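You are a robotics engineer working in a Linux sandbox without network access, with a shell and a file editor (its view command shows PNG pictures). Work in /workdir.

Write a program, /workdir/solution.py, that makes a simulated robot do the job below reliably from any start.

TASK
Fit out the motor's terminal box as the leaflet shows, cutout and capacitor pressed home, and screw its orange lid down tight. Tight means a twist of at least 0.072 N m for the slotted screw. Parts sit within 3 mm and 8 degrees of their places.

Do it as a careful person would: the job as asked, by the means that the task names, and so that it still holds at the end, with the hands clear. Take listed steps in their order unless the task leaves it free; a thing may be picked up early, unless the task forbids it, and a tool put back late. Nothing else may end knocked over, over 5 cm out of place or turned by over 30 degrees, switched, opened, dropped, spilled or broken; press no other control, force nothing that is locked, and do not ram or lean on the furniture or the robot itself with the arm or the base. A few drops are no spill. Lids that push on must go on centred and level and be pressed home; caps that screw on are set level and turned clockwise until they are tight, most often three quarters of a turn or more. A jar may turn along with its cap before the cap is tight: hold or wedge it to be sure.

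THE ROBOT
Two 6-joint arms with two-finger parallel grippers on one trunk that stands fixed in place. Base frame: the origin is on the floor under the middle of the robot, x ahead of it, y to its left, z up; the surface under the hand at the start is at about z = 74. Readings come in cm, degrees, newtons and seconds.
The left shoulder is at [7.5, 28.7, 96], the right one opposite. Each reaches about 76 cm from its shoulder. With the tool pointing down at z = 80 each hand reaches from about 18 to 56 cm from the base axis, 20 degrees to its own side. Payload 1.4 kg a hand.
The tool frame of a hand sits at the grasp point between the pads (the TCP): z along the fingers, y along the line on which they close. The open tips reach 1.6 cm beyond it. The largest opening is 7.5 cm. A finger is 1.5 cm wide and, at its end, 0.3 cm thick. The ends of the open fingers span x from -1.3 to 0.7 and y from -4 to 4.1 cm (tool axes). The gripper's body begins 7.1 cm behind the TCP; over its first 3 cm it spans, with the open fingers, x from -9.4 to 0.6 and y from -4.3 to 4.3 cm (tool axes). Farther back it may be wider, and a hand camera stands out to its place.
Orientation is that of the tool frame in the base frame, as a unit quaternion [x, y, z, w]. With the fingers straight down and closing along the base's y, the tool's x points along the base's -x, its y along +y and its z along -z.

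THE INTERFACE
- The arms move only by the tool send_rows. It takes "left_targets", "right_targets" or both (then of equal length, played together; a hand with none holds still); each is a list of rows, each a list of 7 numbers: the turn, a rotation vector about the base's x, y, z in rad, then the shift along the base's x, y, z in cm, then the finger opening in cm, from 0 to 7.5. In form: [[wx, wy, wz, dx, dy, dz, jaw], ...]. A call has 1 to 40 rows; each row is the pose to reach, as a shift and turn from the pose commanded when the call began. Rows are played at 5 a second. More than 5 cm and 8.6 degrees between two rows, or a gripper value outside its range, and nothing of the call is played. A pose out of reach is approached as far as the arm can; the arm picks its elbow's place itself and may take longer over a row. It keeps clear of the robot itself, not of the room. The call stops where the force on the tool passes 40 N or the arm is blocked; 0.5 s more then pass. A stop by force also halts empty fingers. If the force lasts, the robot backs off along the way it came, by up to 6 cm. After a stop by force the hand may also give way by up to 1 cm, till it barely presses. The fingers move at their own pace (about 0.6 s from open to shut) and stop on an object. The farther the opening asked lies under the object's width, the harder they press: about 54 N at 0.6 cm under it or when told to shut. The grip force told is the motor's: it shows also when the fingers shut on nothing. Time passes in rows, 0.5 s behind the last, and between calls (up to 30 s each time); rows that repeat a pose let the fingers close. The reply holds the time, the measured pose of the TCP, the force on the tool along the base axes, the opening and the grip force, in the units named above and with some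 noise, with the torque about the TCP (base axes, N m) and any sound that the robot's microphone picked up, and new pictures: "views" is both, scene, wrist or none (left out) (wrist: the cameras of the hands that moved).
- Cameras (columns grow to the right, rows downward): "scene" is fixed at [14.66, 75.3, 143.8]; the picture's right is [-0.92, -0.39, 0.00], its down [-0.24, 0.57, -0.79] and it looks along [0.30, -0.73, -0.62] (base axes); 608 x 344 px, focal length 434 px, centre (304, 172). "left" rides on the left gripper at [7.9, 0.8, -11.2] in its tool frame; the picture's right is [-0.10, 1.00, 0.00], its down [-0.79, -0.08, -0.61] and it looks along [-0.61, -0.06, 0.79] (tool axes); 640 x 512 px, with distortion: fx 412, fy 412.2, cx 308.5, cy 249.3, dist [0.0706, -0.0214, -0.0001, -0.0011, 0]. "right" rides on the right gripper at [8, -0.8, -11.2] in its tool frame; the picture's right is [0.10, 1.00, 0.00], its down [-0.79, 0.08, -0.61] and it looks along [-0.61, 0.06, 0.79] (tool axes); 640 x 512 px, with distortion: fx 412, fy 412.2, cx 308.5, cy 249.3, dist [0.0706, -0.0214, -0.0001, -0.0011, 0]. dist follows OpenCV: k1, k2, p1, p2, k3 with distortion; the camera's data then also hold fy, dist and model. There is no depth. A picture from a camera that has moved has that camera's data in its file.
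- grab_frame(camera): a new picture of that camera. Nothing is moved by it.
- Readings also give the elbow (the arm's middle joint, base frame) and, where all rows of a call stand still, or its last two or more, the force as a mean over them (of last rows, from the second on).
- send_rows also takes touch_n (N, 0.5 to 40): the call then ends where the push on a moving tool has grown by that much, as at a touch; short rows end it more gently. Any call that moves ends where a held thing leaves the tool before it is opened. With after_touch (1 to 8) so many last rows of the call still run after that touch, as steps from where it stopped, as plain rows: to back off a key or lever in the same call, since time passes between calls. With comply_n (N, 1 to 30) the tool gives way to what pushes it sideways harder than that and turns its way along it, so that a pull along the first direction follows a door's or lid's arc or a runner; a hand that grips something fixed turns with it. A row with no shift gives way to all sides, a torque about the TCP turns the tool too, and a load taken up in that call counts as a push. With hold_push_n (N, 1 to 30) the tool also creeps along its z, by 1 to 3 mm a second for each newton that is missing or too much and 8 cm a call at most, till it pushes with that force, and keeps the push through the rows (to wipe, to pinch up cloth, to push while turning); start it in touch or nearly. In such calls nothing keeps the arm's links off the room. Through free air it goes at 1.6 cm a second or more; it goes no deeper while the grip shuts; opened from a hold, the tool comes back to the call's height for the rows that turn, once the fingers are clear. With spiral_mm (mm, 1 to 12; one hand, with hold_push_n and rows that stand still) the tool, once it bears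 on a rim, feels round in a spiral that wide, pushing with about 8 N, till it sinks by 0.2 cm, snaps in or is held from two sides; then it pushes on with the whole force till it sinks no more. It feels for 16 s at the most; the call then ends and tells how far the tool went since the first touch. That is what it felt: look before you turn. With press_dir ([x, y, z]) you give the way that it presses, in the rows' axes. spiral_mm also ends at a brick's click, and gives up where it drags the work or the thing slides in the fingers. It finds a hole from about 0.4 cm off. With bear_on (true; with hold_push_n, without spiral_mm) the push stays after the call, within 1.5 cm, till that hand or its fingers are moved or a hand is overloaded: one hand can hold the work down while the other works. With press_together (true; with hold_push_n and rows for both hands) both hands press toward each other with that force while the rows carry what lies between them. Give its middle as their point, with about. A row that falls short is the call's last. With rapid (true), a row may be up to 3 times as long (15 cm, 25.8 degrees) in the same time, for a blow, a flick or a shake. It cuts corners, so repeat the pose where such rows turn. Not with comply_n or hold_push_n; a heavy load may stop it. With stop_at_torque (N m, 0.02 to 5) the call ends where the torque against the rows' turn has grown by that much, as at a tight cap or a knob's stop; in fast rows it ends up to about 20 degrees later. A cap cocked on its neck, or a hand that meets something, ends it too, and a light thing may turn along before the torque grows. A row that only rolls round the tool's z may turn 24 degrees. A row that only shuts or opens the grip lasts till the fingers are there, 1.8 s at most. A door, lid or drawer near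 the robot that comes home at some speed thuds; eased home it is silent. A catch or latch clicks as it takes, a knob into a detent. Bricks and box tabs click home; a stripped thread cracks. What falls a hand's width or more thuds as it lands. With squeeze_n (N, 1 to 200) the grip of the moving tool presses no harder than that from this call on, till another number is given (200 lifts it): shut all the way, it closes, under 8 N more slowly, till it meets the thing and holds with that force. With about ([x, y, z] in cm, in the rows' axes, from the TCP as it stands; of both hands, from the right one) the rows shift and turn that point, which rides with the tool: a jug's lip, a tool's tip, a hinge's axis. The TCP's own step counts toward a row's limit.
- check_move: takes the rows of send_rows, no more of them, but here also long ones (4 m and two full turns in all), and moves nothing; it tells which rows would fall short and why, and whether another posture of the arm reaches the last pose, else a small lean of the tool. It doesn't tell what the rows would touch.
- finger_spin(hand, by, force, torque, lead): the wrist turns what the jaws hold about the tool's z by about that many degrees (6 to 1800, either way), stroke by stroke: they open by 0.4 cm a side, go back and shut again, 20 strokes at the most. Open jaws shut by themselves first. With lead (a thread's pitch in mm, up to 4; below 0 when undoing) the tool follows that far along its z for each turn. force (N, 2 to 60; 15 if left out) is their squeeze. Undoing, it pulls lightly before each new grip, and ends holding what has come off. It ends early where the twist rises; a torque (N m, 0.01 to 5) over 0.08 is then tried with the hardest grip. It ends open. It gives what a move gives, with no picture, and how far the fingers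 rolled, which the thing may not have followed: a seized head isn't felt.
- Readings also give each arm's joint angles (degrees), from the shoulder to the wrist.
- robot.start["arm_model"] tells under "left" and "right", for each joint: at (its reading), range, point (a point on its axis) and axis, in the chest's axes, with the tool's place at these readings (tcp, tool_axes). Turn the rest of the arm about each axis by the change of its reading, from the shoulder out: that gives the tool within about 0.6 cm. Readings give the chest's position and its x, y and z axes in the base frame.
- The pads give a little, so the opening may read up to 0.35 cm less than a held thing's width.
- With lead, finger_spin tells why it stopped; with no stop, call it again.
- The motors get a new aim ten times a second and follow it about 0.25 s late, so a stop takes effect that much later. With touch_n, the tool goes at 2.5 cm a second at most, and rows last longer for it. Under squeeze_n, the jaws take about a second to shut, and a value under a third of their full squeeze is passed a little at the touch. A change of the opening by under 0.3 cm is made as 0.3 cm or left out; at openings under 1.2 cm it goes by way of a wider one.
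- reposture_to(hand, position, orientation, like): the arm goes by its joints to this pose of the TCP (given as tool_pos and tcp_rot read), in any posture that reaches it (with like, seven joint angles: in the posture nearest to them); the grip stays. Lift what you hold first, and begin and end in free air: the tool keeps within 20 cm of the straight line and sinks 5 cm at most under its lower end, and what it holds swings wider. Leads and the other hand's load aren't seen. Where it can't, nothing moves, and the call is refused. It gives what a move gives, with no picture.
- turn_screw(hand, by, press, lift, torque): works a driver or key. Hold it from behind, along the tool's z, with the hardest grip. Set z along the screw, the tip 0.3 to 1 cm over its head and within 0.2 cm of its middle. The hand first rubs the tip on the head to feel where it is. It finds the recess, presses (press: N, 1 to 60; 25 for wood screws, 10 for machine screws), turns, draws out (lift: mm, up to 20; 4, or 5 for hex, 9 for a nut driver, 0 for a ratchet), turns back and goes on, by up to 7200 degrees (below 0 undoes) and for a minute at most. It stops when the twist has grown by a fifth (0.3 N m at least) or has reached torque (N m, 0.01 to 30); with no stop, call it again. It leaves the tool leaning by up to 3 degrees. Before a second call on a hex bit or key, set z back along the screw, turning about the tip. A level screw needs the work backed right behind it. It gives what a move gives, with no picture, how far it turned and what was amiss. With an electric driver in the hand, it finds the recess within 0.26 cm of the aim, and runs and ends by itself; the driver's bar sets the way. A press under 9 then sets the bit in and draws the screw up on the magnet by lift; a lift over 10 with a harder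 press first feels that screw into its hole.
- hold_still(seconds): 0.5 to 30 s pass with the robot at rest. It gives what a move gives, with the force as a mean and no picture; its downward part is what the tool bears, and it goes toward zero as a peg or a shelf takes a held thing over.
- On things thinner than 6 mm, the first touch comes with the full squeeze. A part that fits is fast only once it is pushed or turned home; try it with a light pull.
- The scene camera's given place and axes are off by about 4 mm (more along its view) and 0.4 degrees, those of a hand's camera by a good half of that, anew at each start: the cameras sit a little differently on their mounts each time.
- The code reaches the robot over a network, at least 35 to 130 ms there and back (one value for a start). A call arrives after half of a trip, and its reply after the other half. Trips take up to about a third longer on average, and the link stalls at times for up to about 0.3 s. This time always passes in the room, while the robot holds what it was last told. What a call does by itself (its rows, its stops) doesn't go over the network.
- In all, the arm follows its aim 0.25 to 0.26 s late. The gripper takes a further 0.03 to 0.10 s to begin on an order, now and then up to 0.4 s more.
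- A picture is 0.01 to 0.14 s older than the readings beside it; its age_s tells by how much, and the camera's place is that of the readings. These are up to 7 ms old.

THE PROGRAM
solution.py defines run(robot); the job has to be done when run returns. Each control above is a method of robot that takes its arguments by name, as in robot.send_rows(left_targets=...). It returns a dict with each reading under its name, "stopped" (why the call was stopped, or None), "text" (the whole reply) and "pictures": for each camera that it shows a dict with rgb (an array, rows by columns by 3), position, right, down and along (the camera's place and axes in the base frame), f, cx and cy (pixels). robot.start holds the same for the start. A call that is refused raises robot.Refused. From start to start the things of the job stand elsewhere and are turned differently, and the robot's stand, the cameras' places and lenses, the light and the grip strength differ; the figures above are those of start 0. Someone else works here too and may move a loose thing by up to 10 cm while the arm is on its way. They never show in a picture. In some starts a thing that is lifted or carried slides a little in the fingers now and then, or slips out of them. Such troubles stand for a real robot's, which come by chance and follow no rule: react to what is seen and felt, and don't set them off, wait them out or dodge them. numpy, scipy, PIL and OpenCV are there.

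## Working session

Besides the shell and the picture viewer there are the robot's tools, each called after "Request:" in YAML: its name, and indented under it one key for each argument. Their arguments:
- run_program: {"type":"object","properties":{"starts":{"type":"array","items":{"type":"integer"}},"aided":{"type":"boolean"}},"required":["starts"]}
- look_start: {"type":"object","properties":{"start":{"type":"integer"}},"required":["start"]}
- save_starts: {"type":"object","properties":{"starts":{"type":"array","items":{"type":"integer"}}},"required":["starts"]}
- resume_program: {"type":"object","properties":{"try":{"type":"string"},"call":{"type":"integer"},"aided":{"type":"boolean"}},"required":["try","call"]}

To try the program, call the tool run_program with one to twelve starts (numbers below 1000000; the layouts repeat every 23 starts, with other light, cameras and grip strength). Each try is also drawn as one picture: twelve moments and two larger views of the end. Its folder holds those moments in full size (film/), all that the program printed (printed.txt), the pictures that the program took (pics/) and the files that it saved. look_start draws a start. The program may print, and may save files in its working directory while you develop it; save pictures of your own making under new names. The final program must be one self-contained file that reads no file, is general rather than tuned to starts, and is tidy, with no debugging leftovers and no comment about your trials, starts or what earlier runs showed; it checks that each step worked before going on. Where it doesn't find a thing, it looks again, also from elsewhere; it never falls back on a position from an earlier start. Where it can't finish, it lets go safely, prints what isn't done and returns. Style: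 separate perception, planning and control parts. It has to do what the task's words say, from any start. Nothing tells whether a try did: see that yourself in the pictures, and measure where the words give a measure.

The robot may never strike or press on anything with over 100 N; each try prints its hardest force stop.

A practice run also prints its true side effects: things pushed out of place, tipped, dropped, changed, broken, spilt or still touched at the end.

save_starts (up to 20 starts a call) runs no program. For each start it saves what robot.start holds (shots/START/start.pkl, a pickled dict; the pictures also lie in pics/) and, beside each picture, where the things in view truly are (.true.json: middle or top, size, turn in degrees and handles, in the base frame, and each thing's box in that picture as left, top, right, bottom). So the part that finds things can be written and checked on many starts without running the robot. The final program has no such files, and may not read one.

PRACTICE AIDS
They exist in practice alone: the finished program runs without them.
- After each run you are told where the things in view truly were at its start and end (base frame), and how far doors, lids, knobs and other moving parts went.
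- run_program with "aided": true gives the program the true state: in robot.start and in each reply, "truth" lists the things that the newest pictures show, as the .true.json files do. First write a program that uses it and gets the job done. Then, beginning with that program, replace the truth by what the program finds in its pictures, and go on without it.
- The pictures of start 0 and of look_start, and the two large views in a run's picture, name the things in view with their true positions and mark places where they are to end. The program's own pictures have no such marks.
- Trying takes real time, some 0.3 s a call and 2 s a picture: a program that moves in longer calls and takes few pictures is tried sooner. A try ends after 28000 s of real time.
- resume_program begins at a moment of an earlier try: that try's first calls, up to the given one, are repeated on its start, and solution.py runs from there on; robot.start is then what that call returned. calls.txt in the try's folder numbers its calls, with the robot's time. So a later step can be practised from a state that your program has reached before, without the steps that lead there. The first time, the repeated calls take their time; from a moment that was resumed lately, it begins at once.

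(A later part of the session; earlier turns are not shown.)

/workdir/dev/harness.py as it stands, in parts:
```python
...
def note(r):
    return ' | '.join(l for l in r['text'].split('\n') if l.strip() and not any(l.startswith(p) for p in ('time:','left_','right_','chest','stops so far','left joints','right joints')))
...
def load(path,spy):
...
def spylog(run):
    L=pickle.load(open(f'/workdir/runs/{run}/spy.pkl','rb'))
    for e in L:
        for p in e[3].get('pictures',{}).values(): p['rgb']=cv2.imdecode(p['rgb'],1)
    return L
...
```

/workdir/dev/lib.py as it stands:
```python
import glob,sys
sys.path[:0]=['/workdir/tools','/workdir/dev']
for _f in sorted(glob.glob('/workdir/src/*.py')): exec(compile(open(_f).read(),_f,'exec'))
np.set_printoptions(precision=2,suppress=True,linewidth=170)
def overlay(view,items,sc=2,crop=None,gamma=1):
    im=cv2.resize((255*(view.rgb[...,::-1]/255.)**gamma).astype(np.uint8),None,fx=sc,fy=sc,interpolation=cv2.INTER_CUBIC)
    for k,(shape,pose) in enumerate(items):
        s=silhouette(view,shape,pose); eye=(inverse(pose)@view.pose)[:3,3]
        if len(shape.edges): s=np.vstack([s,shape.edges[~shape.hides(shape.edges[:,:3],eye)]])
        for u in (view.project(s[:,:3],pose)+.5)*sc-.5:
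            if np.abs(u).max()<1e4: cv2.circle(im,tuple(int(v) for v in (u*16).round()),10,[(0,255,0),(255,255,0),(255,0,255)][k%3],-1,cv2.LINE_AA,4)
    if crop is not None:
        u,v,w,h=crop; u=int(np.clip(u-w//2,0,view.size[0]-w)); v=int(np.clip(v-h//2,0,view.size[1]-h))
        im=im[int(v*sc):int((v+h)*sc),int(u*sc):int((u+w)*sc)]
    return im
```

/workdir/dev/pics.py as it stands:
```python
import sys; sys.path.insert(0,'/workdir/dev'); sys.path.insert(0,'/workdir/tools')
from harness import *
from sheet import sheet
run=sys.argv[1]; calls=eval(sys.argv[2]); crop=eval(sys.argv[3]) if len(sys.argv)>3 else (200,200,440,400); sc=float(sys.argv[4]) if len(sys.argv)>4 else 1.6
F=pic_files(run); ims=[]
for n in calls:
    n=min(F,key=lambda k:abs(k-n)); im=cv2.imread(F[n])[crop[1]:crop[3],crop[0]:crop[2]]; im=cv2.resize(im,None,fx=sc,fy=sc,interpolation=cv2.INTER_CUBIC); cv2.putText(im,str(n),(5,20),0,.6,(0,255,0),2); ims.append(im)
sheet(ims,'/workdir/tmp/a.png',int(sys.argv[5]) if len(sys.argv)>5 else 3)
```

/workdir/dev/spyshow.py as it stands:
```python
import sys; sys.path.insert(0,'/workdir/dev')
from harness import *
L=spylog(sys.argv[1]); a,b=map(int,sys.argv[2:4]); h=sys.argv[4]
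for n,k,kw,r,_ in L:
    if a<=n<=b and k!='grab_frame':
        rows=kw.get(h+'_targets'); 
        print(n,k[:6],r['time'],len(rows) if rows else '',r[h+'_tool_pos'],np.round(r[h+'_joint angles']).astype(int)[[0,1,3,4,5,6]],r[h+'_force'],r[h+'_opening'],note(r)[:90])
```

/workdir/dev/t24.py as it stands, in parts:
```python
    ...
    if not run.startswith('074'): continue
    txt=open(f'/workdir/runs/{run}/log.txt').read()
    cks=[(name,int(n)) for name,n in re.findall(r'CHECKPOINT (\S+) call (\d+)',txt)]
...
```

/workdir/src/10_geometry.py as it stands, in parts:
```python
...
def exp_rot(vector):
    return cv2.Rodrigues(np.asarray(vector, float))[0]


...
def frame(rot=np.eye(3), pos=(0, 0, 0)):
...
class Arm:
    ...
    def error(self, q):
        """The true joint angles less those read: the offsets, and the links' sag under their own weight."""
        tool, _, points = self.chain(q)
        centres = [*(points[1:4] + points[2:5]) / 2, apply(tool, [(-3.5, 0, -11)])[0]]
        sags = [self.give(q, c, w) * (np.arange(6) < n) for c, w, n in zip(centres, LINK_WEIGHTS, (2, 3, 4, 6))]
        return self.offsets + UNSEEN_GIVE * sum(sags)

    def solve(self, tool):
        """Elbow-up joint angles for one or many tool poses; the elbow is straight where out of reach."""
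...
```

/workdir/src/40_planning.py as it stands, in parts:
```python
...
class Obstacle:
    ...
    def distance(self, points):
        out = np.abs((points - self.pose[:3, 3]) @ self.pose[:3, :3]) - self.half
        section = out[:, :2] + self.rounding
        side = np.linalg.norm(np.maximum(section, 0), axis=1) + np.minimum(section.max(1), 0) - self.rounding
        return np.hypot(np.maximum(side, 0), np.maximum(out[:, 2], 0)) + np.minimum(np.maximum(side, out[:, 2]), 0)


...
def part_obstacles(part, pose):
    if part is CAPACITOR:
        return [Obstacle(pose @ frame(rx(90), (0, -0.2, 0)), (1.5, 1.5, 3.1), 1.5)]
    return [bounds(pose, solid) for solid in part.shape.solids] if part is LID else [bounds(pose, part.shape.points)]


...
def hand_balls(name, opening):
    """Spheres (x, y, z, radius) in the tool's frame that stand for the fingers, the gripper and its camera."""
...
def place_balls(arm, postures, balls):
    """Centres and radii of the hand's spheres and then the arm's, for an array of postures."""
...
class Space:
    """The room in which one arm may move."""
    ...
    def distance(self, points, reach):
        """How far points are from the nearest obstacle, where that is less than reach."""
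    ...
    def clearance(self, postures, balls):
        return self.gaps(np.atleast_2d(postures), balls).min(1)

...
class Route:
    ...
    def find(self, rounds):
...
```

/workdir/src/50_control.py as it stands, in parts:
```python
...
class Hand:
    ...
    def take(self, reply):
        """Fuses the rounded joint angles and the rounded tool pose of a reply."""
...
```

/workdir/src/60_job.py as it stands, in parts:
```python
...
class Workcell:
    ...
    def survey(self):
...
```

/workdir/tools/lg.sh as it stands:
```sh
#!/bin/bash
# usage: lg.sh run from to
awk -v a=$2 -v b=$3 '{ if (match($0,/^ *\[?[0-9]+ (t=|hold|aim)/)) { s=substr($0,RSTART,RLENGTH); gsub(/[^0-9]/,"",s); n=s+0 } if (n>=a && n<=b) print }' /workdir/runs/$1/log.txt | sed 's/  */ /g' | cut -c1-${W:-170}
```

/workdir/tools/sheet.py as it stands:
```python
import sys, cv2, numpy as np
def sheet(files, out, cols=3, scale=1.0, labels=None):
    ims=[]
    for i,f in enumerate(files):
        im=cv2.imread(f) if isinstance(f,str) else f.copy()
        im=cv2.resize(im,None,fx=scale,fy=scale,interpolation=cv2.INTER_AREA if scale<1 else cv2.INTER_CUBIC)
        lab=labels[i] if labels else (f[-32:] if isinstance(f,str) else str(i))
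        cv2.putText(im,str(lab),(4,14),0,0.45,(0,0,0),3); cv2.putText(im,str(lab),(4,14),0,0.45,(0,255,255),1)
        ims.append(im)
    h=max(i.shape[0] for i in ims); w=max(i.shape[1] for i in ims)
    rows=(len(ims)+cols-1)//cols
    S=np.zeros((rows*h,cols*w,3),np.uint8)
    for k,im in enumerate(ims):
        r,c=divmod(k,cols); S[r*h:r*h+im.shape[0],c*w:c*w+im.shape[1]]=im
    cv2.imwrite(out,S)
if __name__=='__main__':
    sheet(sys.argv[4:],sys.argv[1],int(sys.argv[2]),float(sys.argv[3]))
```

View /workdir/tmp/a.png

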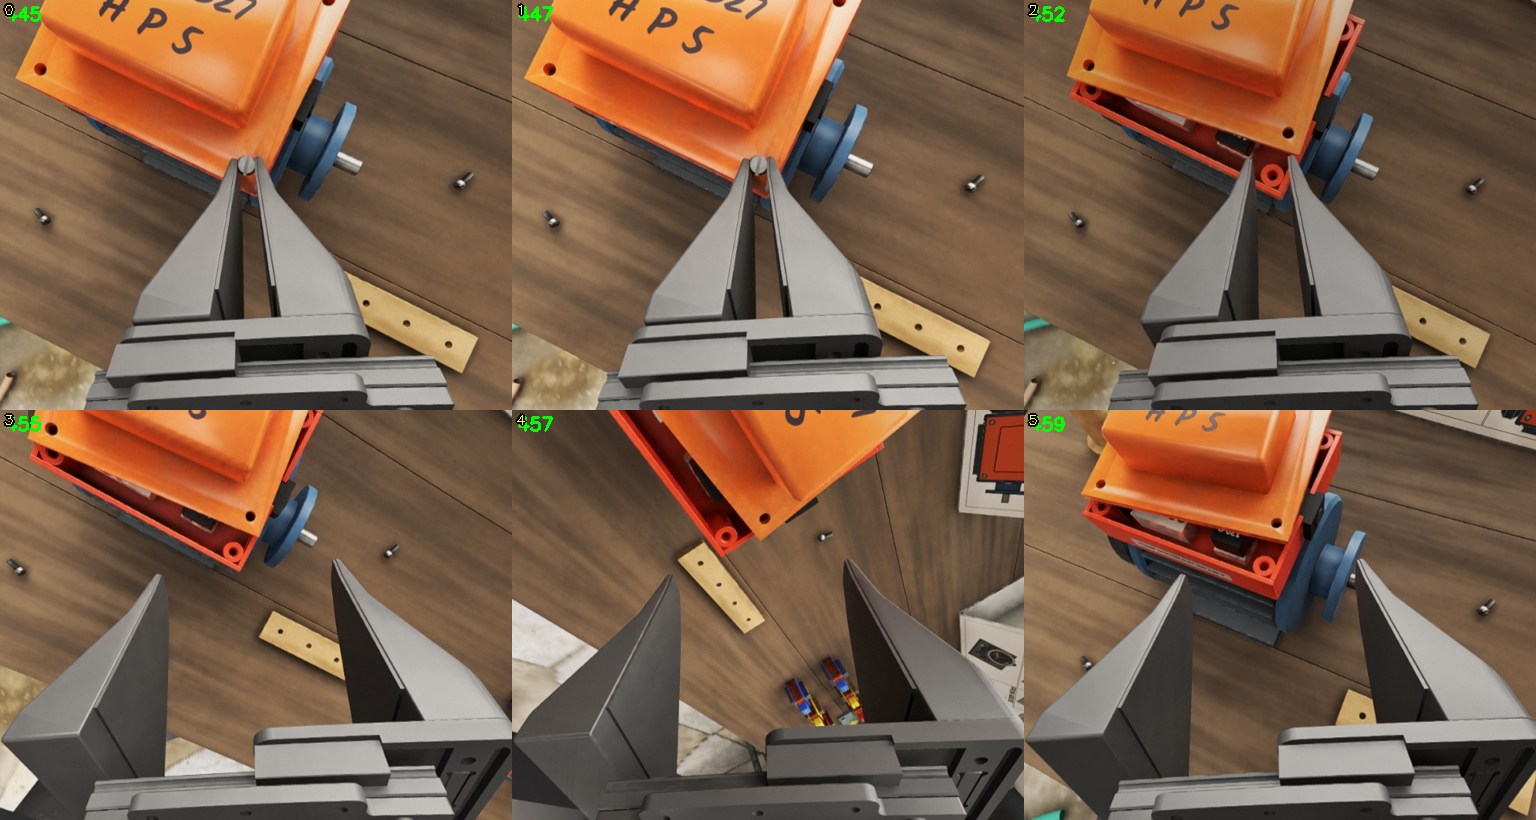

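```bash
cd /workdir && W=200 tools/lg.sh 075_start126 505 790 | cut -c1-230 | grep -v "^Trying" | head -90
```

```text
 505 aim [ 0.02 -0.03 0.17] off [-0.04 -0.08 1.16] site 0.91 part 1.00 [-0. 1.34] (4.5, -5.4, 0.8, 1, 18.0)
 507 aim [ 0.02 -0.03 0.17] off [-0.08 -0.06 1.13] site 0.93 part 1.00 [-0. 1.34] (4.5, -5.4, 0.8, 1, 18.0)
 509 aim [ 0.04 -0.02 0.13] off [0.06 0.13 1.63] site 0.96 part 0.91 [0.02 1.35] (4.6, -5.2, 1.3, 1, 18.0)
 511 aim [ 0.04 -0.08 0.16] off [-0. -0.12 1.19] site 0.96 part 1.00 [-0. 1.34] (4.5, -5.4, 0.9, 2, 18.0)
 513 aim [ 0.04 -0.08 0.16] off [-0.17 -0.15 0.71] site 0.90 part 0.85 [-0.01 1.34] (4.3, -5.5, 0.5, 1, 16.0)
[518 t=980] seated [-0.33 -1.32 0.07 -0.01 0.06 -0.08] [(-4.3, -5.5, 0.4, 0, 59.0), (4.3, -5.5, 0.4, 0, 16.0)]
CHECKPOINT s8 call 518 t=980.0
[518 t=980] ===== set screw 4
[523 t=989] PLAN screw [ 17.51 -36.74] rest 0 score 0.71 right stop [41.93 -6.8 ] lean 21 cost 6.7 ASKEW tilt 19 yaw 13 o 2.5 true ([17.1, -36.5, 74.3], 80, 92.0)
 again [0.03 0.34 0.37 0.23]
 tips [0.11 0. 1.75]
 tips [-0.09 -0.05 1.71]
 tips [0.75 0.46 2.02]
 tips [0.28 0.42 1.9 ]
 tips [0.23 0.38 1.88]
[542 t=1041] TROUBLE the fingers did not close on the screw as they should
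 [543 t=1041.8] right hand out of reach, approached as far as the arm can: row 1 (row 1: the arm would meet the robot's body; short by 0.6 cm and 0.0 degrees)
[543 t=1042] TROUBLE a pose was out of the right arm's reach
[547 t=1049] PLAN screw [ 17.41 -36.77] rest 0 score 0.71 right stop [41.93 -6.8 ] lean 34 cost 7.5 ASKEW tilt 6 yaw 13 o 2.5 true ([17.1, -36.5, 74.3], 80, 92.0)
 again [-1.24 0.04 0.08 0.18]
 [553 t=1081.6] the right forearm leant on something, up to 21 N
 tips [-0.58 -0.11 1.43]
 [555 t=1085.7] the right forearm leant on something, up to 12 N
 tips [-0.71 0.2 1.4 ]
 [557 t=1089.8] the right forearm leant on something, up to 12 N
 tips [-0.46 0.34 1.62]
 [559 t=1090.9] the right forearm leant on something, up to 8 N
 [560 t=1091.8] the right forearm leant on something, up to 8 N
 [561 t=1092.8] the right forearm leant on something, up to 6 N
[563 t=1095] TROUBLE the fingers did not close on the screw as they should
[569 t=1106] PLAN RAKE screw [ 17.61 -37.31] right cost 14.5 slack 0.0 lean -40 stroke [1.04 5.91 0. ] tip [ 16.9 -39.55 75.07] true ([17.2, -37.2, 74.3], 80, 111.0)
 again [-0.38 -0.57 -0.43 0.2 ]
[586 t=1164] LOST screw [ 18.53 -32.09] ([17.1, -37.0, 74.3], 80, 104.0)
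[588 t=1168] stock [('screw', [18.0, -37.0])]
[590 t=1172] PLAN RAKE screw [ 17.66 -37.35] right cost 11.0 slack 0.0 lean 20 stroke [ 1.78 10.08 0. ] tip [ 17.64 -39.61 74.68] true ([17.1, -37.0, 74.3], 80, 104.0)
 again None
 [598 t=1211.5] stopped in row 4 (right hand): the force on the tool passed its limit at 40 N (the readings are from after the stop); the commanded pose is now the measured one
[599 t=1212] TROUBLE stopped in row 4 (right hand): the force on the tool passed its limit at 40 N (the readings are from after the stop); the commanded pose is now the measured one
[610 t=1242] LOST screw [ 19.31 -27.96] ([17.1, -37.0, 74.3], 80, 104.0)
[612 t=1245] stock [('screw', [18.0, -38.0])]
[618 t=1261] PLAN screw [ 17.46 -37.56] rest 0 score 0.81 right stop [41.93 -6.8 ] lean 24 cost 5.9 ASKEW tilt 21 yaw 7 o 2.5 true ([17.1, -37.0, 74.3], 80, 104.0)
 again [0.13 0.22 0.38 0.4 ]
 tips [ 0.19 -0.31 1.82]
 tips [0.12 0.07 1.91]
 [627 t=1299.3] right hand out of reach, approached as far as the arm can: row 2 (row 2: the arm would meet the robot's body; short by 0.4 cm and 1.0 degrees)
[627 t=1299] TROUBLE a pose was out of the right arm's reach
 [628 t=1300.1] right hand out of reach, approached as far as the arm can: row 1 (row 1: the arm would meet the robot's body; short by 0.7 cm and 0.0 degrees)
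[628 t=1300] TROUBLE a pose was out of the right arm's reach
[635 t=1312] PLAN screw [ 17.54 -37.33] rest 0 score 0.81 right stop [41.93 -6.8 ] lean 21 cost 5.8 ASKEW tilt 20 yaw 9 o 2.5 true ([17.1, -37.0, 74.3], 80, 104.0)
 again [-0.52 0.1 0.19 0.24]
 tips [ 0.5 -0.22 1.8 ]
 [642 t=1344.6] right hand out of reach, approached as far as the arm can: row 2 (row 2: the arm would meet the robot's body; short by 0.4 cm and 2.0 degrees)
[642 t=1345] TROUBLE a pose was out of the right arm's reach
 [643 t=1345.5] right hand out of reach, approached as far as the arm can: row 1 (row 1: the arm would meet the robot's body; short by 0.7 cm and 0.0 degrees)
[643 t=1346] TROUBLE a pose was out of the right arm's reach
[647 t=1352] PLAN screw [ 17.65 -37.3 ] rest 0 score 0.81 right stop [41.93 -6.8 ] lean 26 cost 5.2 ASKEW tilt 22 yaw 2 o 2.5 true ([17.1, -37.0, 74.3], 80, 104.0)
 again [0.97 0.04 0.22 0.11]
 tips [-0.56 -0.78 1.45]
 tips [0.37 0.24 2.13]
 [656 t=1385.3] right hand out of reach, approached as far as the arm can: row 2 (row 2: the arm would meet the robot's body; short by 0.5 cm and 2.0 degrees)
[656 t=1385] TROUBLE a pose was out of the right arm's reach
 [657 t=1386.1] right hand out of reach, approached as far as the arm can: row 1 (row 1: the arm would meet the robot's body; short by 0.6 cm and 0.0 degrees)
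[657 t=1386] TROUBLE a pose was out of the right arm's reach
[661 t=1392] PLAN screw [ 17.51 -37.23] rest 0 score 0.81 right stop [41.93 -6.8 ] lean 21 cost 5.9 ASKEW tilt 20 yaw 9 o 2.5 true ([17.0, -37.0, 74.3], 80, 105.0)
 again [-0.37 0.19 0.2 0.24]
 tips [ 0.27 -0.31 1.73]
 tips [0.34 0.19 1.87]
 [670 t=1425.2] right hand out of reach, approached as far as the arm can: row 2 (row 2: the arm would meet the robot's body; short by 0.5 cm and 2.0 degrees)
[670 t=1425] TROUBLE a pose was out of the right arm's reach
 [671 t=1426.1] right hand out of reach, approached as far as the arm can: row 1 (row 1: the arm would meet the robot's body; short by 0.7 cm and 0.0 degrees)
[671 t=1426] TROUBLE a pose was out of the right arm's reach
[680 t=1446] PLAN screw [ 17.52 -37.26] rest 0 score 0.81 right stop [41.93 -6.8 ] lean 27 cost 5.9 ASKEW tilt 23 yaw 0 o 2.5 true ([17.0, -37.0, 74.3], 80, 105.0)
 again [ 0.69 -0. 0.18 0.17]
 tips [-0.33 -0.81 1.52]
 tips [0.4 0.47 2.28]
 [691 t=1488.1] right hand out of reach, approached as far as the arm can: row 2 (row 2: the arm would meet the robot's body; short by 0.6 cm and 2.0 degrees)
[691 t=1488] TROUBLE a pose was out of the right arm's reach
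 [692 t=1488.9] right hand out of reach, approached as far as the arm can: row 1 (row 1: the arm would meet the robot's body; short by 0.7 cm and 0.0 degrees)
[692 t=1489] TROUBLE a pose was out of the right arm's reach
[696 t=1495] PLAN RAKE screw [ 17.06 -36.72] right cost 7.0 slack 0.0 lean 41 stroke [ -2.09 -11.83 0. ] tip [ 17.45 -34.48 74.35] true ([16.7, -36.6, 74.3], 80, -38.0)
 again [-0.94 0.24 0.15 0.38]
[712 t=1553] LOST screw [ 15.1 -47.86] ([14.1, -40.1, 74.3], 80, -46.0)
[714 t=1557] stock []
[716 t=1562] stock []
[719 t=1570] stock [('screw', [14.0, -40.0])]
[721 t=1576] PLAN RAKE screw [ 14.37 -39.98] right cost 12.6 slack 0.0 lean 43 stroke [ 6.68 11.57 0. ] tip [ 13.01 -42.46 74.87] true ([14.1, -40.1, 74.3], 80, -46.0)
 [725 t=1611.5] right hand out of reach, approached as far as the arm can: row 10 (row 10: the arm would meet the robot's body; short by 0.8 cm and 0.0 degrees)
[726 t=1612] TROUBLE a pose was out of the right arm's reach
[734 t=1632] PLAN RAKE screw [ 14.33 -40. ] right cost 12.7 slack 0.0 lean 43 stroke [ 6.66 11.54 0. ] tip [ 12.98 -42.49 74.82] true ([14.1, -40.1, 74.3], 80, -46.0)
 [738 t=1667.7] right hand out of reach, approached as far as the arm can: row 6 (row 6: the arm would meet the robot's body; short by 0.5 cm and 2.0 degrees)
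```

```bash
cd /workdir/dev && python pics.py 075_start127 "[87,89,94,99,101,103]" "(0,0,640,512)" 0.8 3
```

```text
(no output)
```

View /workdir/tmp/a.png

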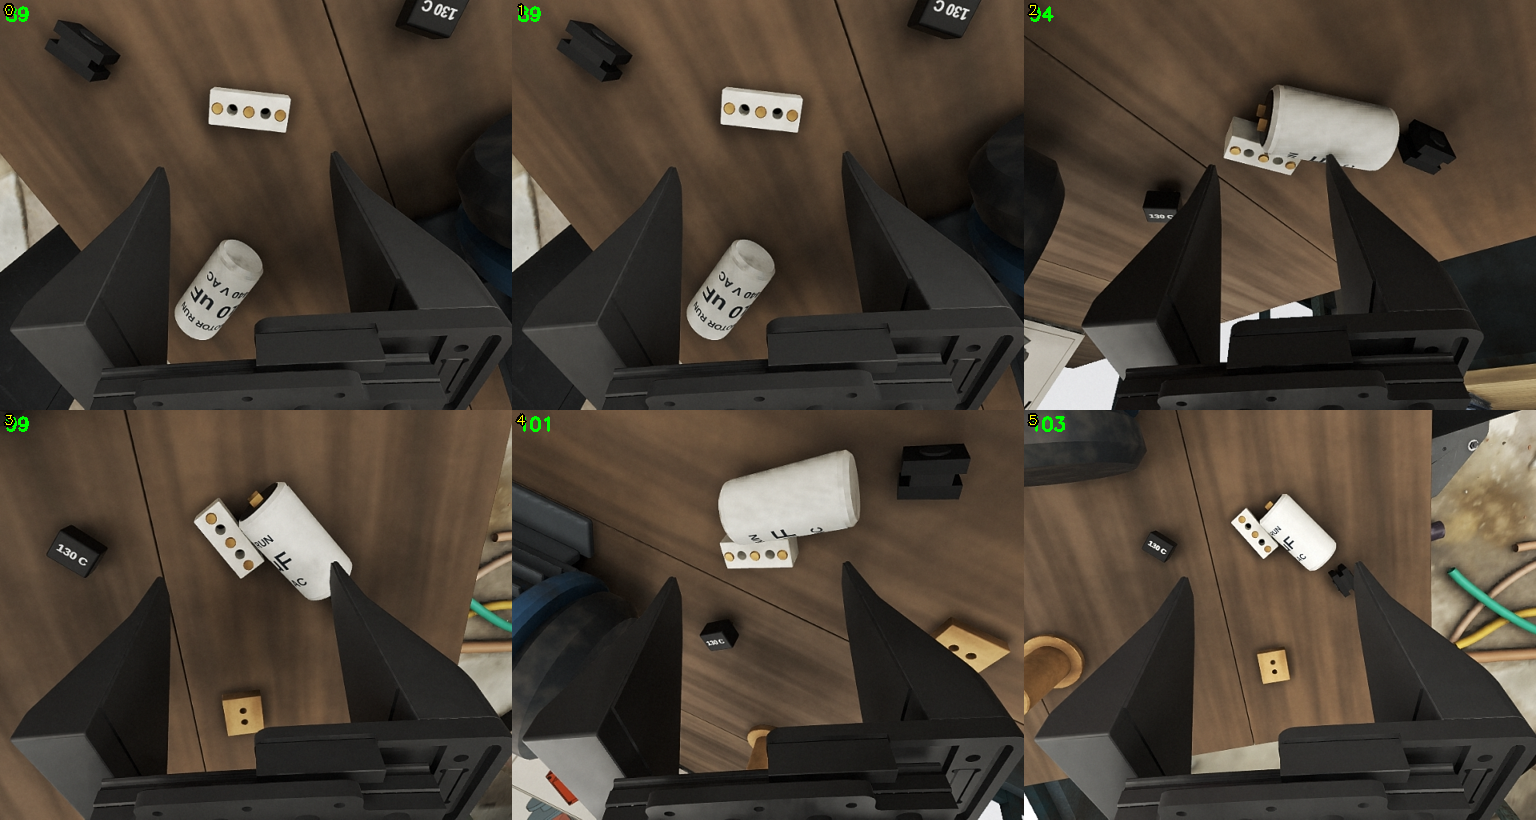

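```bash
cd /workdir/dev && python spyshow.py 075_start127 84 100 left; cat > t26.py <<'EOF'
from harness import *
run='075_start127'; c=load(f'/workdir/runs/{run}/survey.ck',None); h=c.hands['left']
cap=[t for t in c.loose if t.part is CAPACITOR][0]
sp=Space(h.arm,part_obstacles(CAPACITOR,cap.pose),floor=0); sp.obstacles=sp.obstacles[3:]
L=spylog(run); prev=None
for n,k,kw,q,_ in L:
    if k=='send_rows' and 'left_targets' in kw:
        if prev is not None and 86<n<96:
            rows=np.array(kw['left_targets']); tools=np.array([frame(exp_rot(r[:3])@prev[:3,:3],prev[:3,3]+r[3:6]) for r in rows])
            post=h.told.solve(tools); post=post+h.arm.error(post)
            print(n,np.round(sp.clearance(post,hand_balls('left',7.5)),1))
    if 'left_tool_pos' in q: prev=frame(Rotation.from_quat(q['left_tcp_rot']).as_matrix(),q['left_tool_pos'])
EOF
python t26.py; ls ../runs/075_start127/film; cat ../runs/075_start127/printed.txt | head
```

```text
84 send_r 216.2 3 [38.57, 15.64, 77.99] [ 23  31 112  38  73 -97] [0.3, 0.6, -1.7] 4.96 
85 send_r 217.3 2 [38.58, 15.7, 77.97] [ 22  31 112  37  73 -98] [0.0, 1.0, -0.9] 4.96 
86 send_r 219.4 3 [38.35, 15.75, 79.68] [ 22  29 111  41  73 -98] [-1.0, 0.8, -1.9] 4.96 
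87 send_r 220.4 1 [38.48, 15.72, 79.77] [ 22  29 111  41  73 -97] [1.1, 0.0, -0.2] 7.47 
88 send_r 223.2 11 [37.43, 13.02, 78.58] [ 40  40 101  46 101 -68] [-0.2, 1.3, 1.3] 7.47 
90 send_r 226.1 2 [37.28, 13.21, 79.27] [ 40  39 101  47 101 -68] [0.5, -0.2, -0.9] 7.47 
91 send_r 227.1 1 [37.29, 13.19, 79.29] [ 40  39 101  47 101 -68] [0.4, -0.1, -0.8] 4.96 
92 send_r 231.8 20 [34.96, 6.02, 83.25] [ 38  26 107  41 102  77] [-0.3, 0.5, -0.3] 4.96 
93 send_r 234.2 9 [38.85, 14.86, 78.66] [ 24  32 110  37 103  83] [-0.1, 0.4, 2.0] 4.96 
95 send_r 236.0 4 [38.63, 14.92, 81.35] [ 24  28 108  43 103  84] [-0.2, -0.5, -1.1] 4.96 
96 send_r 237.0 2 [38.63, 14.93, 81.34] [ 24  28 108  43 103  83] [0.0, 0.0, -0.5] 4.96 
97 send_r 238.3 1 [38.64, 14.91, 81.4] [ 24  28 108  43 102  83] [-0.8, -0.7, 0.2] 7.47 
98 send_r 240.7 9 [39.68, 17.38, 79.69] [  7  33 110  41  75  99] [0.7, -0.4, -0.5] 7.47 
100 send_r 244.9 13 [39.15, 16.81, 79.65] [ 10  29 116  24  74  39] [0.3, 0.5, 0.2] 7.47 
87 [4.]
88 [4.  4.  4.  4.  4.  4.  3.8 3.6 3.6 3.6 3.6]
90 [4. 4.]
91 [4.]
92 [4.  4.  4.  3.9 3.7 3.5 3.2 2.9 2.7 2.6 2.6 2.6 2.8 3.2 3.7 4.  4.  4.  4.  4. ]
93 [4. 4. 4. 4. 4. 4. 4. 4. 4.]
00_0s.png
01_23s.png
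02_40s.png
03_75s.png
04_106s.png
05_139s.png
06_200s.png
07_249s.png
08_315s.png
09_399s.png
10_473s.png
11_576s.png
0:142 FAIL fit the terminal block: no terminal block was found cpu 85
2 ['94:the terminal block is no longer where it was', '256:no terminal block was found']Traceback (most recent call last):
  File "/workdir/dev/t26.py", line 10, in <module>
    post=h.told.solve(tools); post=post+h.arm.error(post)
                                        ~~~~~~~~~~~^^^^^^
  File "/workdir/src/10_geometry.py", line 165, in error
    centres = [*(points[1:4] + points[2:5]) / 2, apply(tool, [(-3.5, 0, -11)])[0]]
                 ~~~~~~~~~~~~^~~~~~~~~~~~~
ValueError: operands could not be broadcast together with shapes (3,6,3) (2,6,3) 
```

```bash
cd /workdir/dev && grep -n "PLATFORM" ../src/20_shapes.py; cat > t27.py <<'EOF'
from harness import *
import re
rows_out=[]
for run in sorted(os.listdir('/workdir/runs')):
    if int(run[:3])<60 or not os.path.exists(f'/workdir/runs/{run}/spy.pkl') or not os.path.exists(f'/workdir/runs/{run}/survey.ck'): continue
    txt=open(f'/workdir/runs/{run}/log.txt').read()
    if 'meet the' not in txt and 'leant' not in txt: continue
    c=load(f'/workdir/runs/{run}/survey.ck',None)
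    for n,k,kw,q,_ in spylog(run):
        t=note(q) if 'text' in q else ''
        if 'meet the' in t or 'leant' in t:
            name='left' if 'left_targets' in kw else 'right'; h=c.hands[name]; h.take(q)
            out=[]
            for arm,post in ((h.told,h.read),(h.arm,h.posture)):
                balls=hand_balls(name,h.opening); cen,rad=place_balls(arm,post[None],balls)
                gaps=[(o.distance(cen[0])-rad)[:-1] for o in STAND]
                j=int(np.argmin([g.min() for g in gaps])); i=int(gaps[j].argmin())
                out.append(f'obst{j} ball{i-len(balls)} gap {gaps[j][i]:.1f} at {np.round(cen[0,i],0)}')
            print(run,n,name,np.round(np.degrees(h.read)),out,t[t.find('the',20)-20:][:70] if 'meet' in t else t[:50])
EOF
python t27.py | cut -c1-260
```

```text
121:PLATFORM = Shape([cuboid(-8, 16.3, -42, 42, 79.0, 86.8)])
063_start26 164 left [-21.  40. 105.  40. -25.  84.] ['obst0 ball9 gap 13.9 at [ 15.  27. 105.]', 'obst0 ball9 gap 14.1 at [ 15.  26. 105.]'] the left forearm leant on something, up to 14 N | 
064_start34 239 right [ 13.  22. 137.  47.  -1.  -7.] ['obst0 ball-105 gap -0.4 at [ 16. -26.  79.]', 'obst0 ball-105 gap -0.3 at [ 16. -25.  79.]'] pproached as far as the arm can: row 3 (row 3: the arm would meet the 
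064_start34 245 right [ 13.  22. 136.  48.  -1.  -7.] ['obst0 ball-105 gap -0.2 at [ 17. -25.  79.]', 'obst0 ball-105 gap -0.1 at [ 17. -25.  80.]'] pproached as far as the arm can: row 4 (row 4: the arm would meet the 
064_start34 257 right [ 13.  24. 137.  42.  -1.  -5.] ['obst0 ball-75 gap 0.9 at [ 18. -25.  78.]', 'obst0 ball-87 gap 0.9 at [ 18. -25.  78.]'] the right forearm leant on something, up to 11 N |
064_start34 269 right [ 12.  24. 137.  43.  -0.  -5.] ['obst0 ball-87 gap 0.7 at [ 17. -25.  78.]', 'obst0 ball-87 gap 0.7 at [ 18. -25.  79.]'] the right forearm leant on something, up to 11 N |
064_start34 277 right [ 13.  22. 136.  48.  -1.  -6.] ['obst0 ball-105 gap -0.3 at [ 16. -26.  79.]', 'obst0 ball-105 gap -0.2 at [ 17. -25.  79.]'] pproached as far as the arm can: row 4 (row 4: the arm would meet the 
064_start34 291 right [ 12.  22. 137.  46.  -1.  -5.] ['obst0 ball-97 gap -0.3 at [ 16. -26.  79.]', 'obst0 ball-105 gap -0.3 at [ 16. -26.  79.]'] pproached as far as the arm can: row 3 (row 3: the arm would meet the 
064_start34 303 right [ 12.  23. 137.  42.  -1.  -5.] ['obst0 ball-87 gap 1.4 at [ 18. -25.  78.]', 'obst0 ball-97 gap 1.5 at [ 18. -25.  78.]'] the right forearm leant on something, up to 28 N |
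064_start34 317 right [ 13.  24. 136.  42.   0.  -5.] ['obst0 ball-87 gap 1.3 at [ 18. -25.  78.]', 'obst0 ball-87 gap 1.3 at [ 18. -25.  78.]'] the right forearm leant on something, up to 13 N |
066_start46 574 left [ -9.  48. 112.  39. -39.  59.] ['obst0 ball-6 gap 12.8 at [31. 15. 91.]', 'obst0 ball-6 gap 12.6 at [31. 14. 91.]'] the left forearm leant on something, up to 15 N
066_start46 576 left [-10.  44. 113.  40. -39.  60.] ['obst0 ball-105 gap 12.8 at [29. 12. 77.]', 'obst0 ball-6 gap 12.7 at [31. 13. 92.]'] the left forearm leant on something, up to 21 N
066_start46 578 left [ -9.  45. 114.  38. -39.  61.] ['obst0 ball-6 gap 12.8 at [31. 14. 92.]', 'obst0 ball-6 gap 12.6 at [31. 14. 91.]'] the left forearm leant on something, up to 22 N
066_start48 433 left [-13.  29. 136.  43.  15. -22.] ['obst0 ball-88 gap 0.9 at [18. 32. 78.]', 'obst0 ball-98 gap 1.0 at [18. 32. 78.]'] pproached as far as the arm can: row 8 (row 8: the arm would meet the 
066_start48 439 left [-10.  27. 138.  41.  13. -22.] ['obst0 ball-76 gap 1.0 at [18. 32. 78.]', 'obst0 ball-88 gap 1.1 at [18. 32. 78.]'] pproached as far as the arm can: row 9 (row 9: the arm would meet the 
066_start48 445 left [-10.  25. 138.  42.  13. -25.] ['obst0 ball-98 gap 1.0 at [18. 33. 78.]', 'obst0 ball-106 gap 1.1 at [18. 33. 78.]'] pproached as far as the arm can: row 14 (row 14: the arm would meet th
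066_start48 451 left [-10.  26. 138.  42.  13. -25.] ['obst0 ball-88 gap 1.0 at [18. 32. 78.]', 'obst0 ball-98 gap 1.1 at [18. 33. 78.]'] pproached as far as the arm can: row 9 (row 9: the arm would meet the 
067_start48 350 left [-18.  33. 141.  36.  18. -29.] ['obst0 ball-46 gap -0.2 at [17. 31. 79.]', 'obst0 ball-54 gap 0.2 at [17. 32. 78.]'] pproached as far as the arm can: row 8 (row 8: the arm would meet the 
067_start48 352 left [-18.  33. 141.  36.  18. -29.] ['obst0 ball-46 gap -0.1 at [17. 31. 79.]', 'obst0 ball-54 gap 0.2 at [17. 32. 78.]'] pproached as far as the arm can: row 1 (row 1: the arm would meet the 
074_start103 453 right [-19.  17. 131.  58.   2.  56.] ['obst0 ball-105 gap 1.3 at [ 18. -37.  82.]', 'obst0 ball-105 gap 1.7 at [ 18. -37.  82.]'] pproached as far as the arm can: row 11 (row 11: the arm would meet th
074_start103 460 right [-22.  21. 128.  60.   4.  58.] ['obst0 ball-105 gap 1.3 at [ 18. -37.  82.]', 'obst0 ball-105 gap 1.7 at [ 18. -37.  82.]'] pproached as far as the arm can: row 11 (row 11: the arm would meet th
074_start103 467 right [-20.  17. 131.  57.   2.  56.] ['obst0 ball-105 gap 1.3 at [ 18. -37.  82.]', 'obst0 ball-105 gap 1.7 at [ 18. -37.  82.]'] pproached as far as the arm can: row 14 (row 14: the arm would meet th
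074_start103 474 right [-22.  19. 129.  59.   3.  57.] ['obst0 ball-105 gap 1.2 at [ 18. -37.  82.]', 'obst0 ball-105 gap 1.6 at [ 18. -37.  82.]'] pproached as far as the arm can: row 11 (row 11: the arm would meet th
074_start103 481 right [-14.  14. 132.  57.  -2.  54.] ['obst0 ball-105 gap 1.4 at [ 18. -37.  83.]', 'obst0 ball-105 gap 1.7 at [ 18. -37.  83.]'] pproached as far as the arm can: row 20 (row 20: the arm would meet th
074_start103 488 right [-17.  15. 132.  57.   1.  57.] ['obst0 ball-105 gap 1.4 at [ 18. -37.  82.]', 'obst0 ball-105 gap 1.7 at [ 18. -37.  82.]'] pproached as far as the arm can: row 11 (row 11: the arm would meet th
074_start103 495 right [-19.  17. 131.  57.   2.  56.] ['obst0 ball-105 gap 1.4 at [ 18. -37.  82.]', 'obst0 ball-105 gap 1.7 at [ 18. -37.  82.]'] pproached as far as the arm can: row 10 (row 10: the arm would meet th
074_start103 502 right [-21.  19. 129.  59.   2.  58.] ['obst0 ball-105 gap 1.2 at [ 18. -37.  82.]', 'obst0 ball-105 gap 1.7 at [ 18. -37.  82.]'] pproached as far as the arm can: row 19 (row 19: the arm would meet th
074_start103 509 right [-19.  17. 130.  57.   2.  57.] ['obst0 ball-105 gap 1.3 at [ 18. -37.  82.]', 'obst0 ball-105 gap 1.7 at [ 18. -37.  82.]'] pproached as far as the arm can: row 9 (row 9: the arm would meet the 
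074_start103 516 right [-22.  20. 128.  59.   3.  58.] ['obst0 ball-105 gap 1.3 at [ 18. -37.  82.]', 'obst0 ball-105 gap 1.7 at [ 18. -37.  82.]'] pproached as far as the arm can: row 14 (row 14: the arm would meet th
075_start126 543 right [-11.  17. 143.  42.  -3.  62.] ['obst0 ball-87 gap -0.3 at [ 17. -37.  79.]', 'obst0 ball-87 gap -0.0 at [ 17. -37.  79.]'] pproached as far as the arm can: row 1 (row 1: the arm would meet the 
075_start126 553 right [  9.  37. 138.  37. -20.  34.] ['obst0 ball-45 gap 0.3 at [ 18. -34.  78.]', 'obst0 ball-45 gap 0.3 at [ 18. -34.  78.]'] the right forearm leant on something, up to 21 N
075_start126 555 right [  9.  37. 138.  38. -21.  35.] ['obst0 ball-45 gap 0.4 at [ 18. -34.  79.]', 'obst0 ball-45 gap 0.4 at [ 18. -34.  79.]'] the right forearm leant on something, up to 12 N
075_start126 557 right [ 10.  36. 137.  40. -21.  36.] ['obst0 ball-53 gap 0.7 at [ 18. -35.  79.]', 'obst0 ball-53 gap 0.6 at [ 18. -35.  79.]'] the right forearm leant on something, up to 12 N
075_start126 559 right [ 10.  37. 137.  38. -21.  35.] ['obst0 ball-45 gap 1.3 at [ 19. -34.  78.]', 'obst0 ball-45 gap 1.3 at [ 19. -35.  78.]'] the right forearm leant on something, up to 8 N
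075_start126 560 right [ 10.  37. 137.  38. -21.  36.] ['obst0 ball-7 gap 1.6 at [ 20. -30.  83.]', 'obst0 ball-7 gap 1.6 at [ 20. -31.  83.]'] the right forearm leant on something, up to 8 N
075_start126 561 right [ 10.  37. 137.  38. -21.  36.] ['obst0 ball-45 gap 1.1 at [ 18. -34.  78.]', 'obst0 ball-45 gap 1.1 at [ 18. -34.  78.]'] the right forearm leant on something, up to 6 N
075_start126 627 right [-18.  23. 137.  46.  -2.  52.] ['obst0 ball-87 gap -0.3 at [ 17. -37.  79.]', 'obst0 ball-97 gap -0.0 at [ 17. -37.  79.]'] pproached as far as the arm can: row 2 (row 2: the arm would meet the 
075_start126 628 right [-18.  23. 137.  46.  -2.  52.] ['obst0 ball-87 gap -0.3 at [ 17. -37.  79.]', 'obst0 ball-97 gap -0.0 at [ 17. -37.  79.]'] pproached as far as the arm can: row 1 (row 1: the arm would meet the 
075_start126 642 right [-22.  20. 139.  43.   1.  53.] ['obst0 ball-75 gap -0.4 at [ 16. -37.  79.]', 'obst0 ball-87 gap -0.1 at [ 17. -37.  79.]'] pproached as far as the arm can: row 2 (row 2: the arm would meet the 
075_start126 643 right [-22.  20. 139.  43.   1.  53.] ['obst0 ball-75 gap -0.4 at [ 16. -37.  79.]', 'obst0 ball-87 gap -0.1 at [ 17. -37.  79.]'] pproached as far as the arm can: row 1 (row 1: the arm would meet the 
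075_start126 656 right [-20.  25. 135.  47.   0.  51.] ['obst0 ball-87 gap -0.5 at [ 16. -37.  79.]', 'obst0 ball-87 gap -0.2 at [ 17. -37.  79.]'] pproached as far as the arm can: row 2 (row 2: the arm would meet the 
075_start126 657 right [-20.  24. 135.  47.   0.  51.] ['obst0 ball-87 gap -0.4 at [ 16. -37.  79.]', 'obst0 ball-97 gap -0.2 at [ 17. -37.  79.]'] pproached as far as the arm can: row 1 (row 1: the arm would meet the 
075_start126 670 right [-21.  20. 140.  43.   1.  54.] ['obst0 ball-87 gap -0.2 at [ 16. -37.  79.]', 'obst0 ball-87 gap 0.0 at [ 17. -37.  79.]'] pproached as far as the arm can: row 2 (row 2: the arm would meet the 
075_start126 671 right [-21.  20. 140.  43.   1.  54.] ['obst0 ball-87 gap -0.2 at [ 16. -37.  79.]', 'obst0 ball-87 gap 0.0 at [ 17. -37.  79.]'] pproached as far as the arm can: row 1 (row 1: the arm would meet the 
075_start126 691 right [-19.  26. 135.  47.   0.  51.] ['obst0 ball-75 gap -0.4 at [ 16. -36.  79.]', 'obst0 ball-87 gap -0.2 at [ 17. -36.  79.]'] pproached as far as the arm can: row 2 (row 2: the arm would meet the 
075_start126 692 right [-19.  26. 135.  47.   0.  51.] ['obst0 ball-75 gap -0.4 at [ 16. -36.  79.]', 'obst0 ball-87 gap -0.2 at [ 17. -36.  79.]'] pproached as far as the arm can: row 1 (row 1: the arm would meet the 
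075_start126 725 right [-50.  42. 111.  69. -16. -46.] ['obst0 ball-105 gap 1.3 at [ 16. -44.  80.]', 'obst0 ball-105 gap 1.4 at [ 16. -44.  80.]'] pproached as far as the arm can: row 10 (row 10: the arm would meet th
075_start126 738 right [-48.  40. 111.  69. -17. -44.] ['obst0 ball-105 gap 1.3 at [ 16. -44.  80.]', 'obst0 ball-105 gap 1.4 at [ 16. -44.  80.]'] pproached as far as the arm can: row 6 (row 6: the arm would meet the 
```

View /workdir/runs/075_start126/film.png

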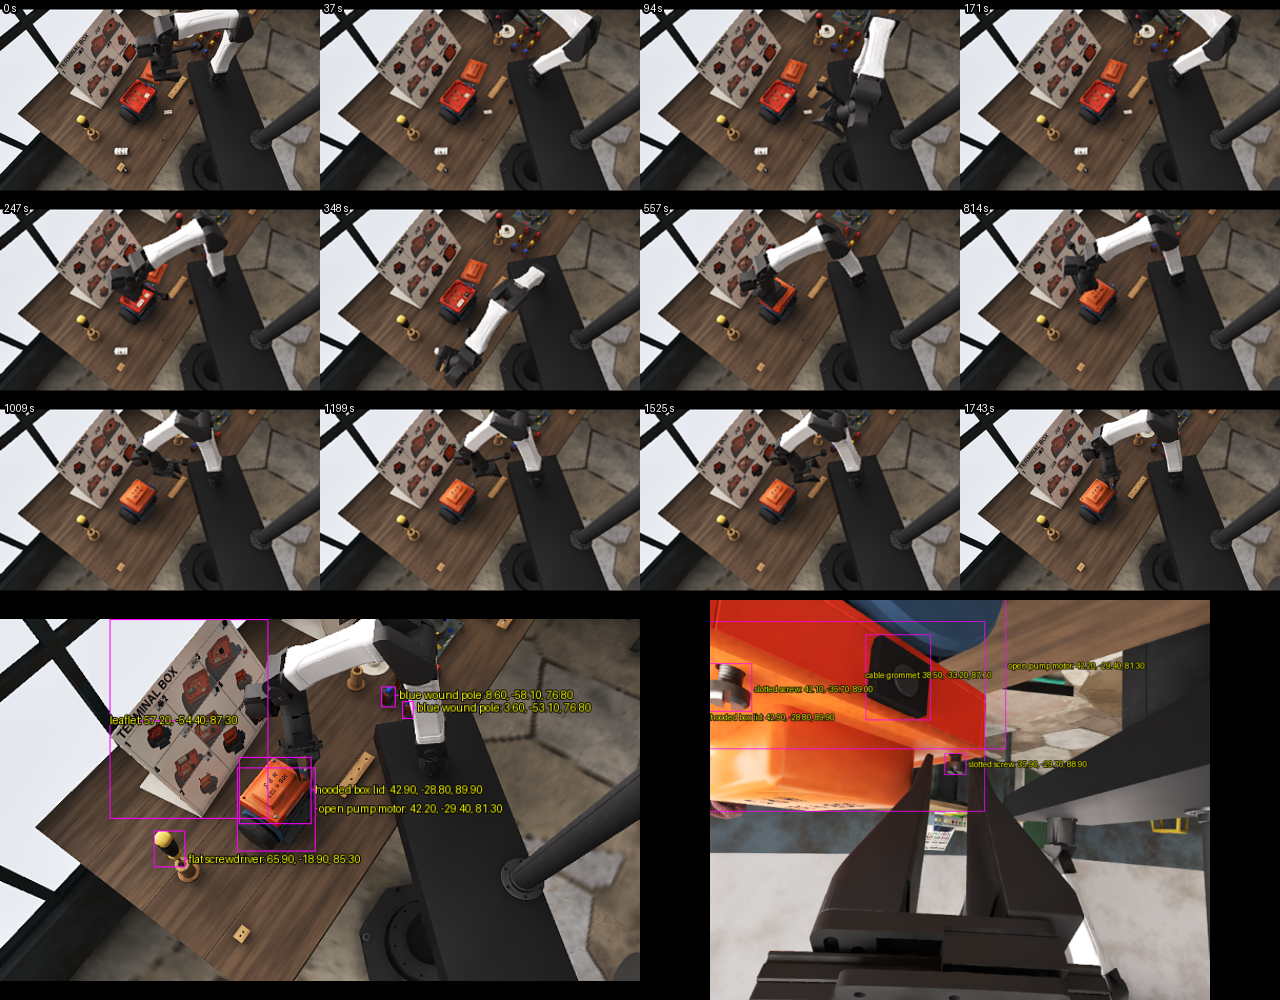

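```bash
cd /workdir && for r in runs/0[67]*_start{11,34,57,80,103}; do [ -f $r/log.txt ] && { echo == $r $(cat $r/printed.txt | head -1 | cut -c1-150); grep -A7 -E "PLAN (RAKE )?screw \[ ?1[5-8]\.[0-9]* +-3[5-8]" $r/log.txt | grep -E "PLAN|TROUBLE|picked|tips|put down" | cut -c1-190 | head -14; }; done
```

```text
== runs/064_start34 0:137 1:216 2:371 3:425 FAIL fit the grommet: stopped in row 10 (right hand): the arm was blocked; the commanded pose is now the measured one cpu 136
== runs/067_start57 0:136 1:230 2:290 3:347 4:440 5:512 6:815 7:883 8:1008 FAIL set screw 4: the box does not look as expected 10:1824 FAIL tighten the screw in hole 4: t
[281 t=606] PLAN screw [ 17.48 -36.23] rest 0 score 0.62 right stop [46.89 -0.46] lean 34 cost 6.3 ASKEW tilt -2 yaw 7 o 2.5 true ([17.1, -36.5, 74.3], 80, 92.0)
  tips [-0.23 -0.    1.55]
picked screw right w0.88 lean 34/34 cost 6.3 [0.25 0.06 1.5 ] [ 0.27 -0.    1.48] 0.78
[299 t=669] put down [46.97 -0.28]
[301 t=671] PLAN screw [46.96 -0.35] rest 0 score 1.00 right final lean -39 cost 9.3  true ([47.6, -1.1, 74.3], 80, -153.0)
== runs/070_start80 0:140 1:239 2:315 3:371 4:498 5:557 6:628 7:771 FAIL set screw 3: no screw was found FAIL set screw 4: no screw was found FAIL tighten the screw in ho
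[400 t=791] PLAN screw [ 17.36 -36.39] rest 0 score 0.65 right stop [41.89 -6.72] lean 34 cost 6.7 ASKEW tilt -1 yaw 12 o 2.5 true ([17.1, -36.5, 74.3], 80, 92.0)
  tips [-0.23  0.28  1.49]
picked screw right w0.88 lean 34/34 cost 6.7 [0.26 0.27 1.46] [ 0.27 -0.    1.46] 0.76
[417 t=845] put down [41.97 -6.53]
[419 t=847] PLAN screw [42.05 -6.66] rest 0 score 1.00 right final lean 39 cost 10.8  true ([42.4, -7.2, 74.3], 80, 171.0)
== runs/074_start103 0:140 1:215 2:263 3:320 4:445 5:507 FAIL set screw 1: the screw has slipped out of the fingers 7:849 8:974 FAIL set screw 4: a pose was out of the rig
[452 t=981] PLAN screw [ 17.41 -36.58] rest 0 score 0.60 right stop [41.89 -6.88] lean 24 cost 6.9 ASKEW tilt 23 yaw -3 o 2.5 true ([17.1, -36.5, 74.3], 80, 92.0)
[454 t=1006] TROUBLE a pose was out of the right arm's reach
[459 t=1014] PLAN screw [ 17.37 -36.67] rest 0 score 0.60 right stop [41.89 -6.88] lean 28 cost 7.5 ASKEW tilt 27 yaw -7 o 2.5 true ([17.1, -36.5, 74.3], 80, 92.0)
[461 t=1039] TROUBLE a pose was out of the right arm's reach
[466 t=1047] PLAN screw [ 17.36 -36.62] rest 0 score 0.60 right stop [41.89 -6.88] lean 24 cost 7.4 ASKEW tilt 23 yaw -5 o 2.5 true ([17.1, -36.5, 74.3], 80, 92.0)
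[468 t=1072] TROUBLE a pose was out of the right arm's reach
[473 t=1079] PLAN screw [ 17.39 -36.6 ] rest 0 score 0.60 right stop [41.89 -6.88] lean 26 cost 7.2 ASKEW tilt 25 yaw -6 o 2.5 true ([17.1, -36.5, 74.3], 80, 92.0)
[475 t=1104] TROUBLE a pose was out of the right arm's reach
[480 t=1113] PLAN screw [ 17.4  -36.68] rest 0 score 0.60 right stop [41.89 -6.88] lean 21 cost 7.0 ASKEW tilt 19 yaw 8 o 2.5 true ([17.1, -36.5, 74.3], 80, 92.0)
[482 t=1138] TROUBLE a pose was out of the right arm's reach
[487 t=1146] PLAN screw [ 17.38 -36.68] rest 0 score 0.60 right stop [41.89 -6.88] lean 23 cost 7.1 ASKEW tilt 21 yaw -1 o 2.5 true ([17.1, -36.5, 74.3], 80, 92.0)
[489 t=1168] TROUBLE a pose was out of the right arm's reach
[494 t=1175] PLAN screw [ 17.37 -36.51] rest 0 score 0.60 right stop [41.89 -6.88] lean 24 cost 7.2 ASKEW tilt 23 yaw -4 o 2.5 true ([17.1, -36.5, 74.3], 80, 92.0)
[496 t=1199] TROUBLE a pose was out of the right arm's reach
```

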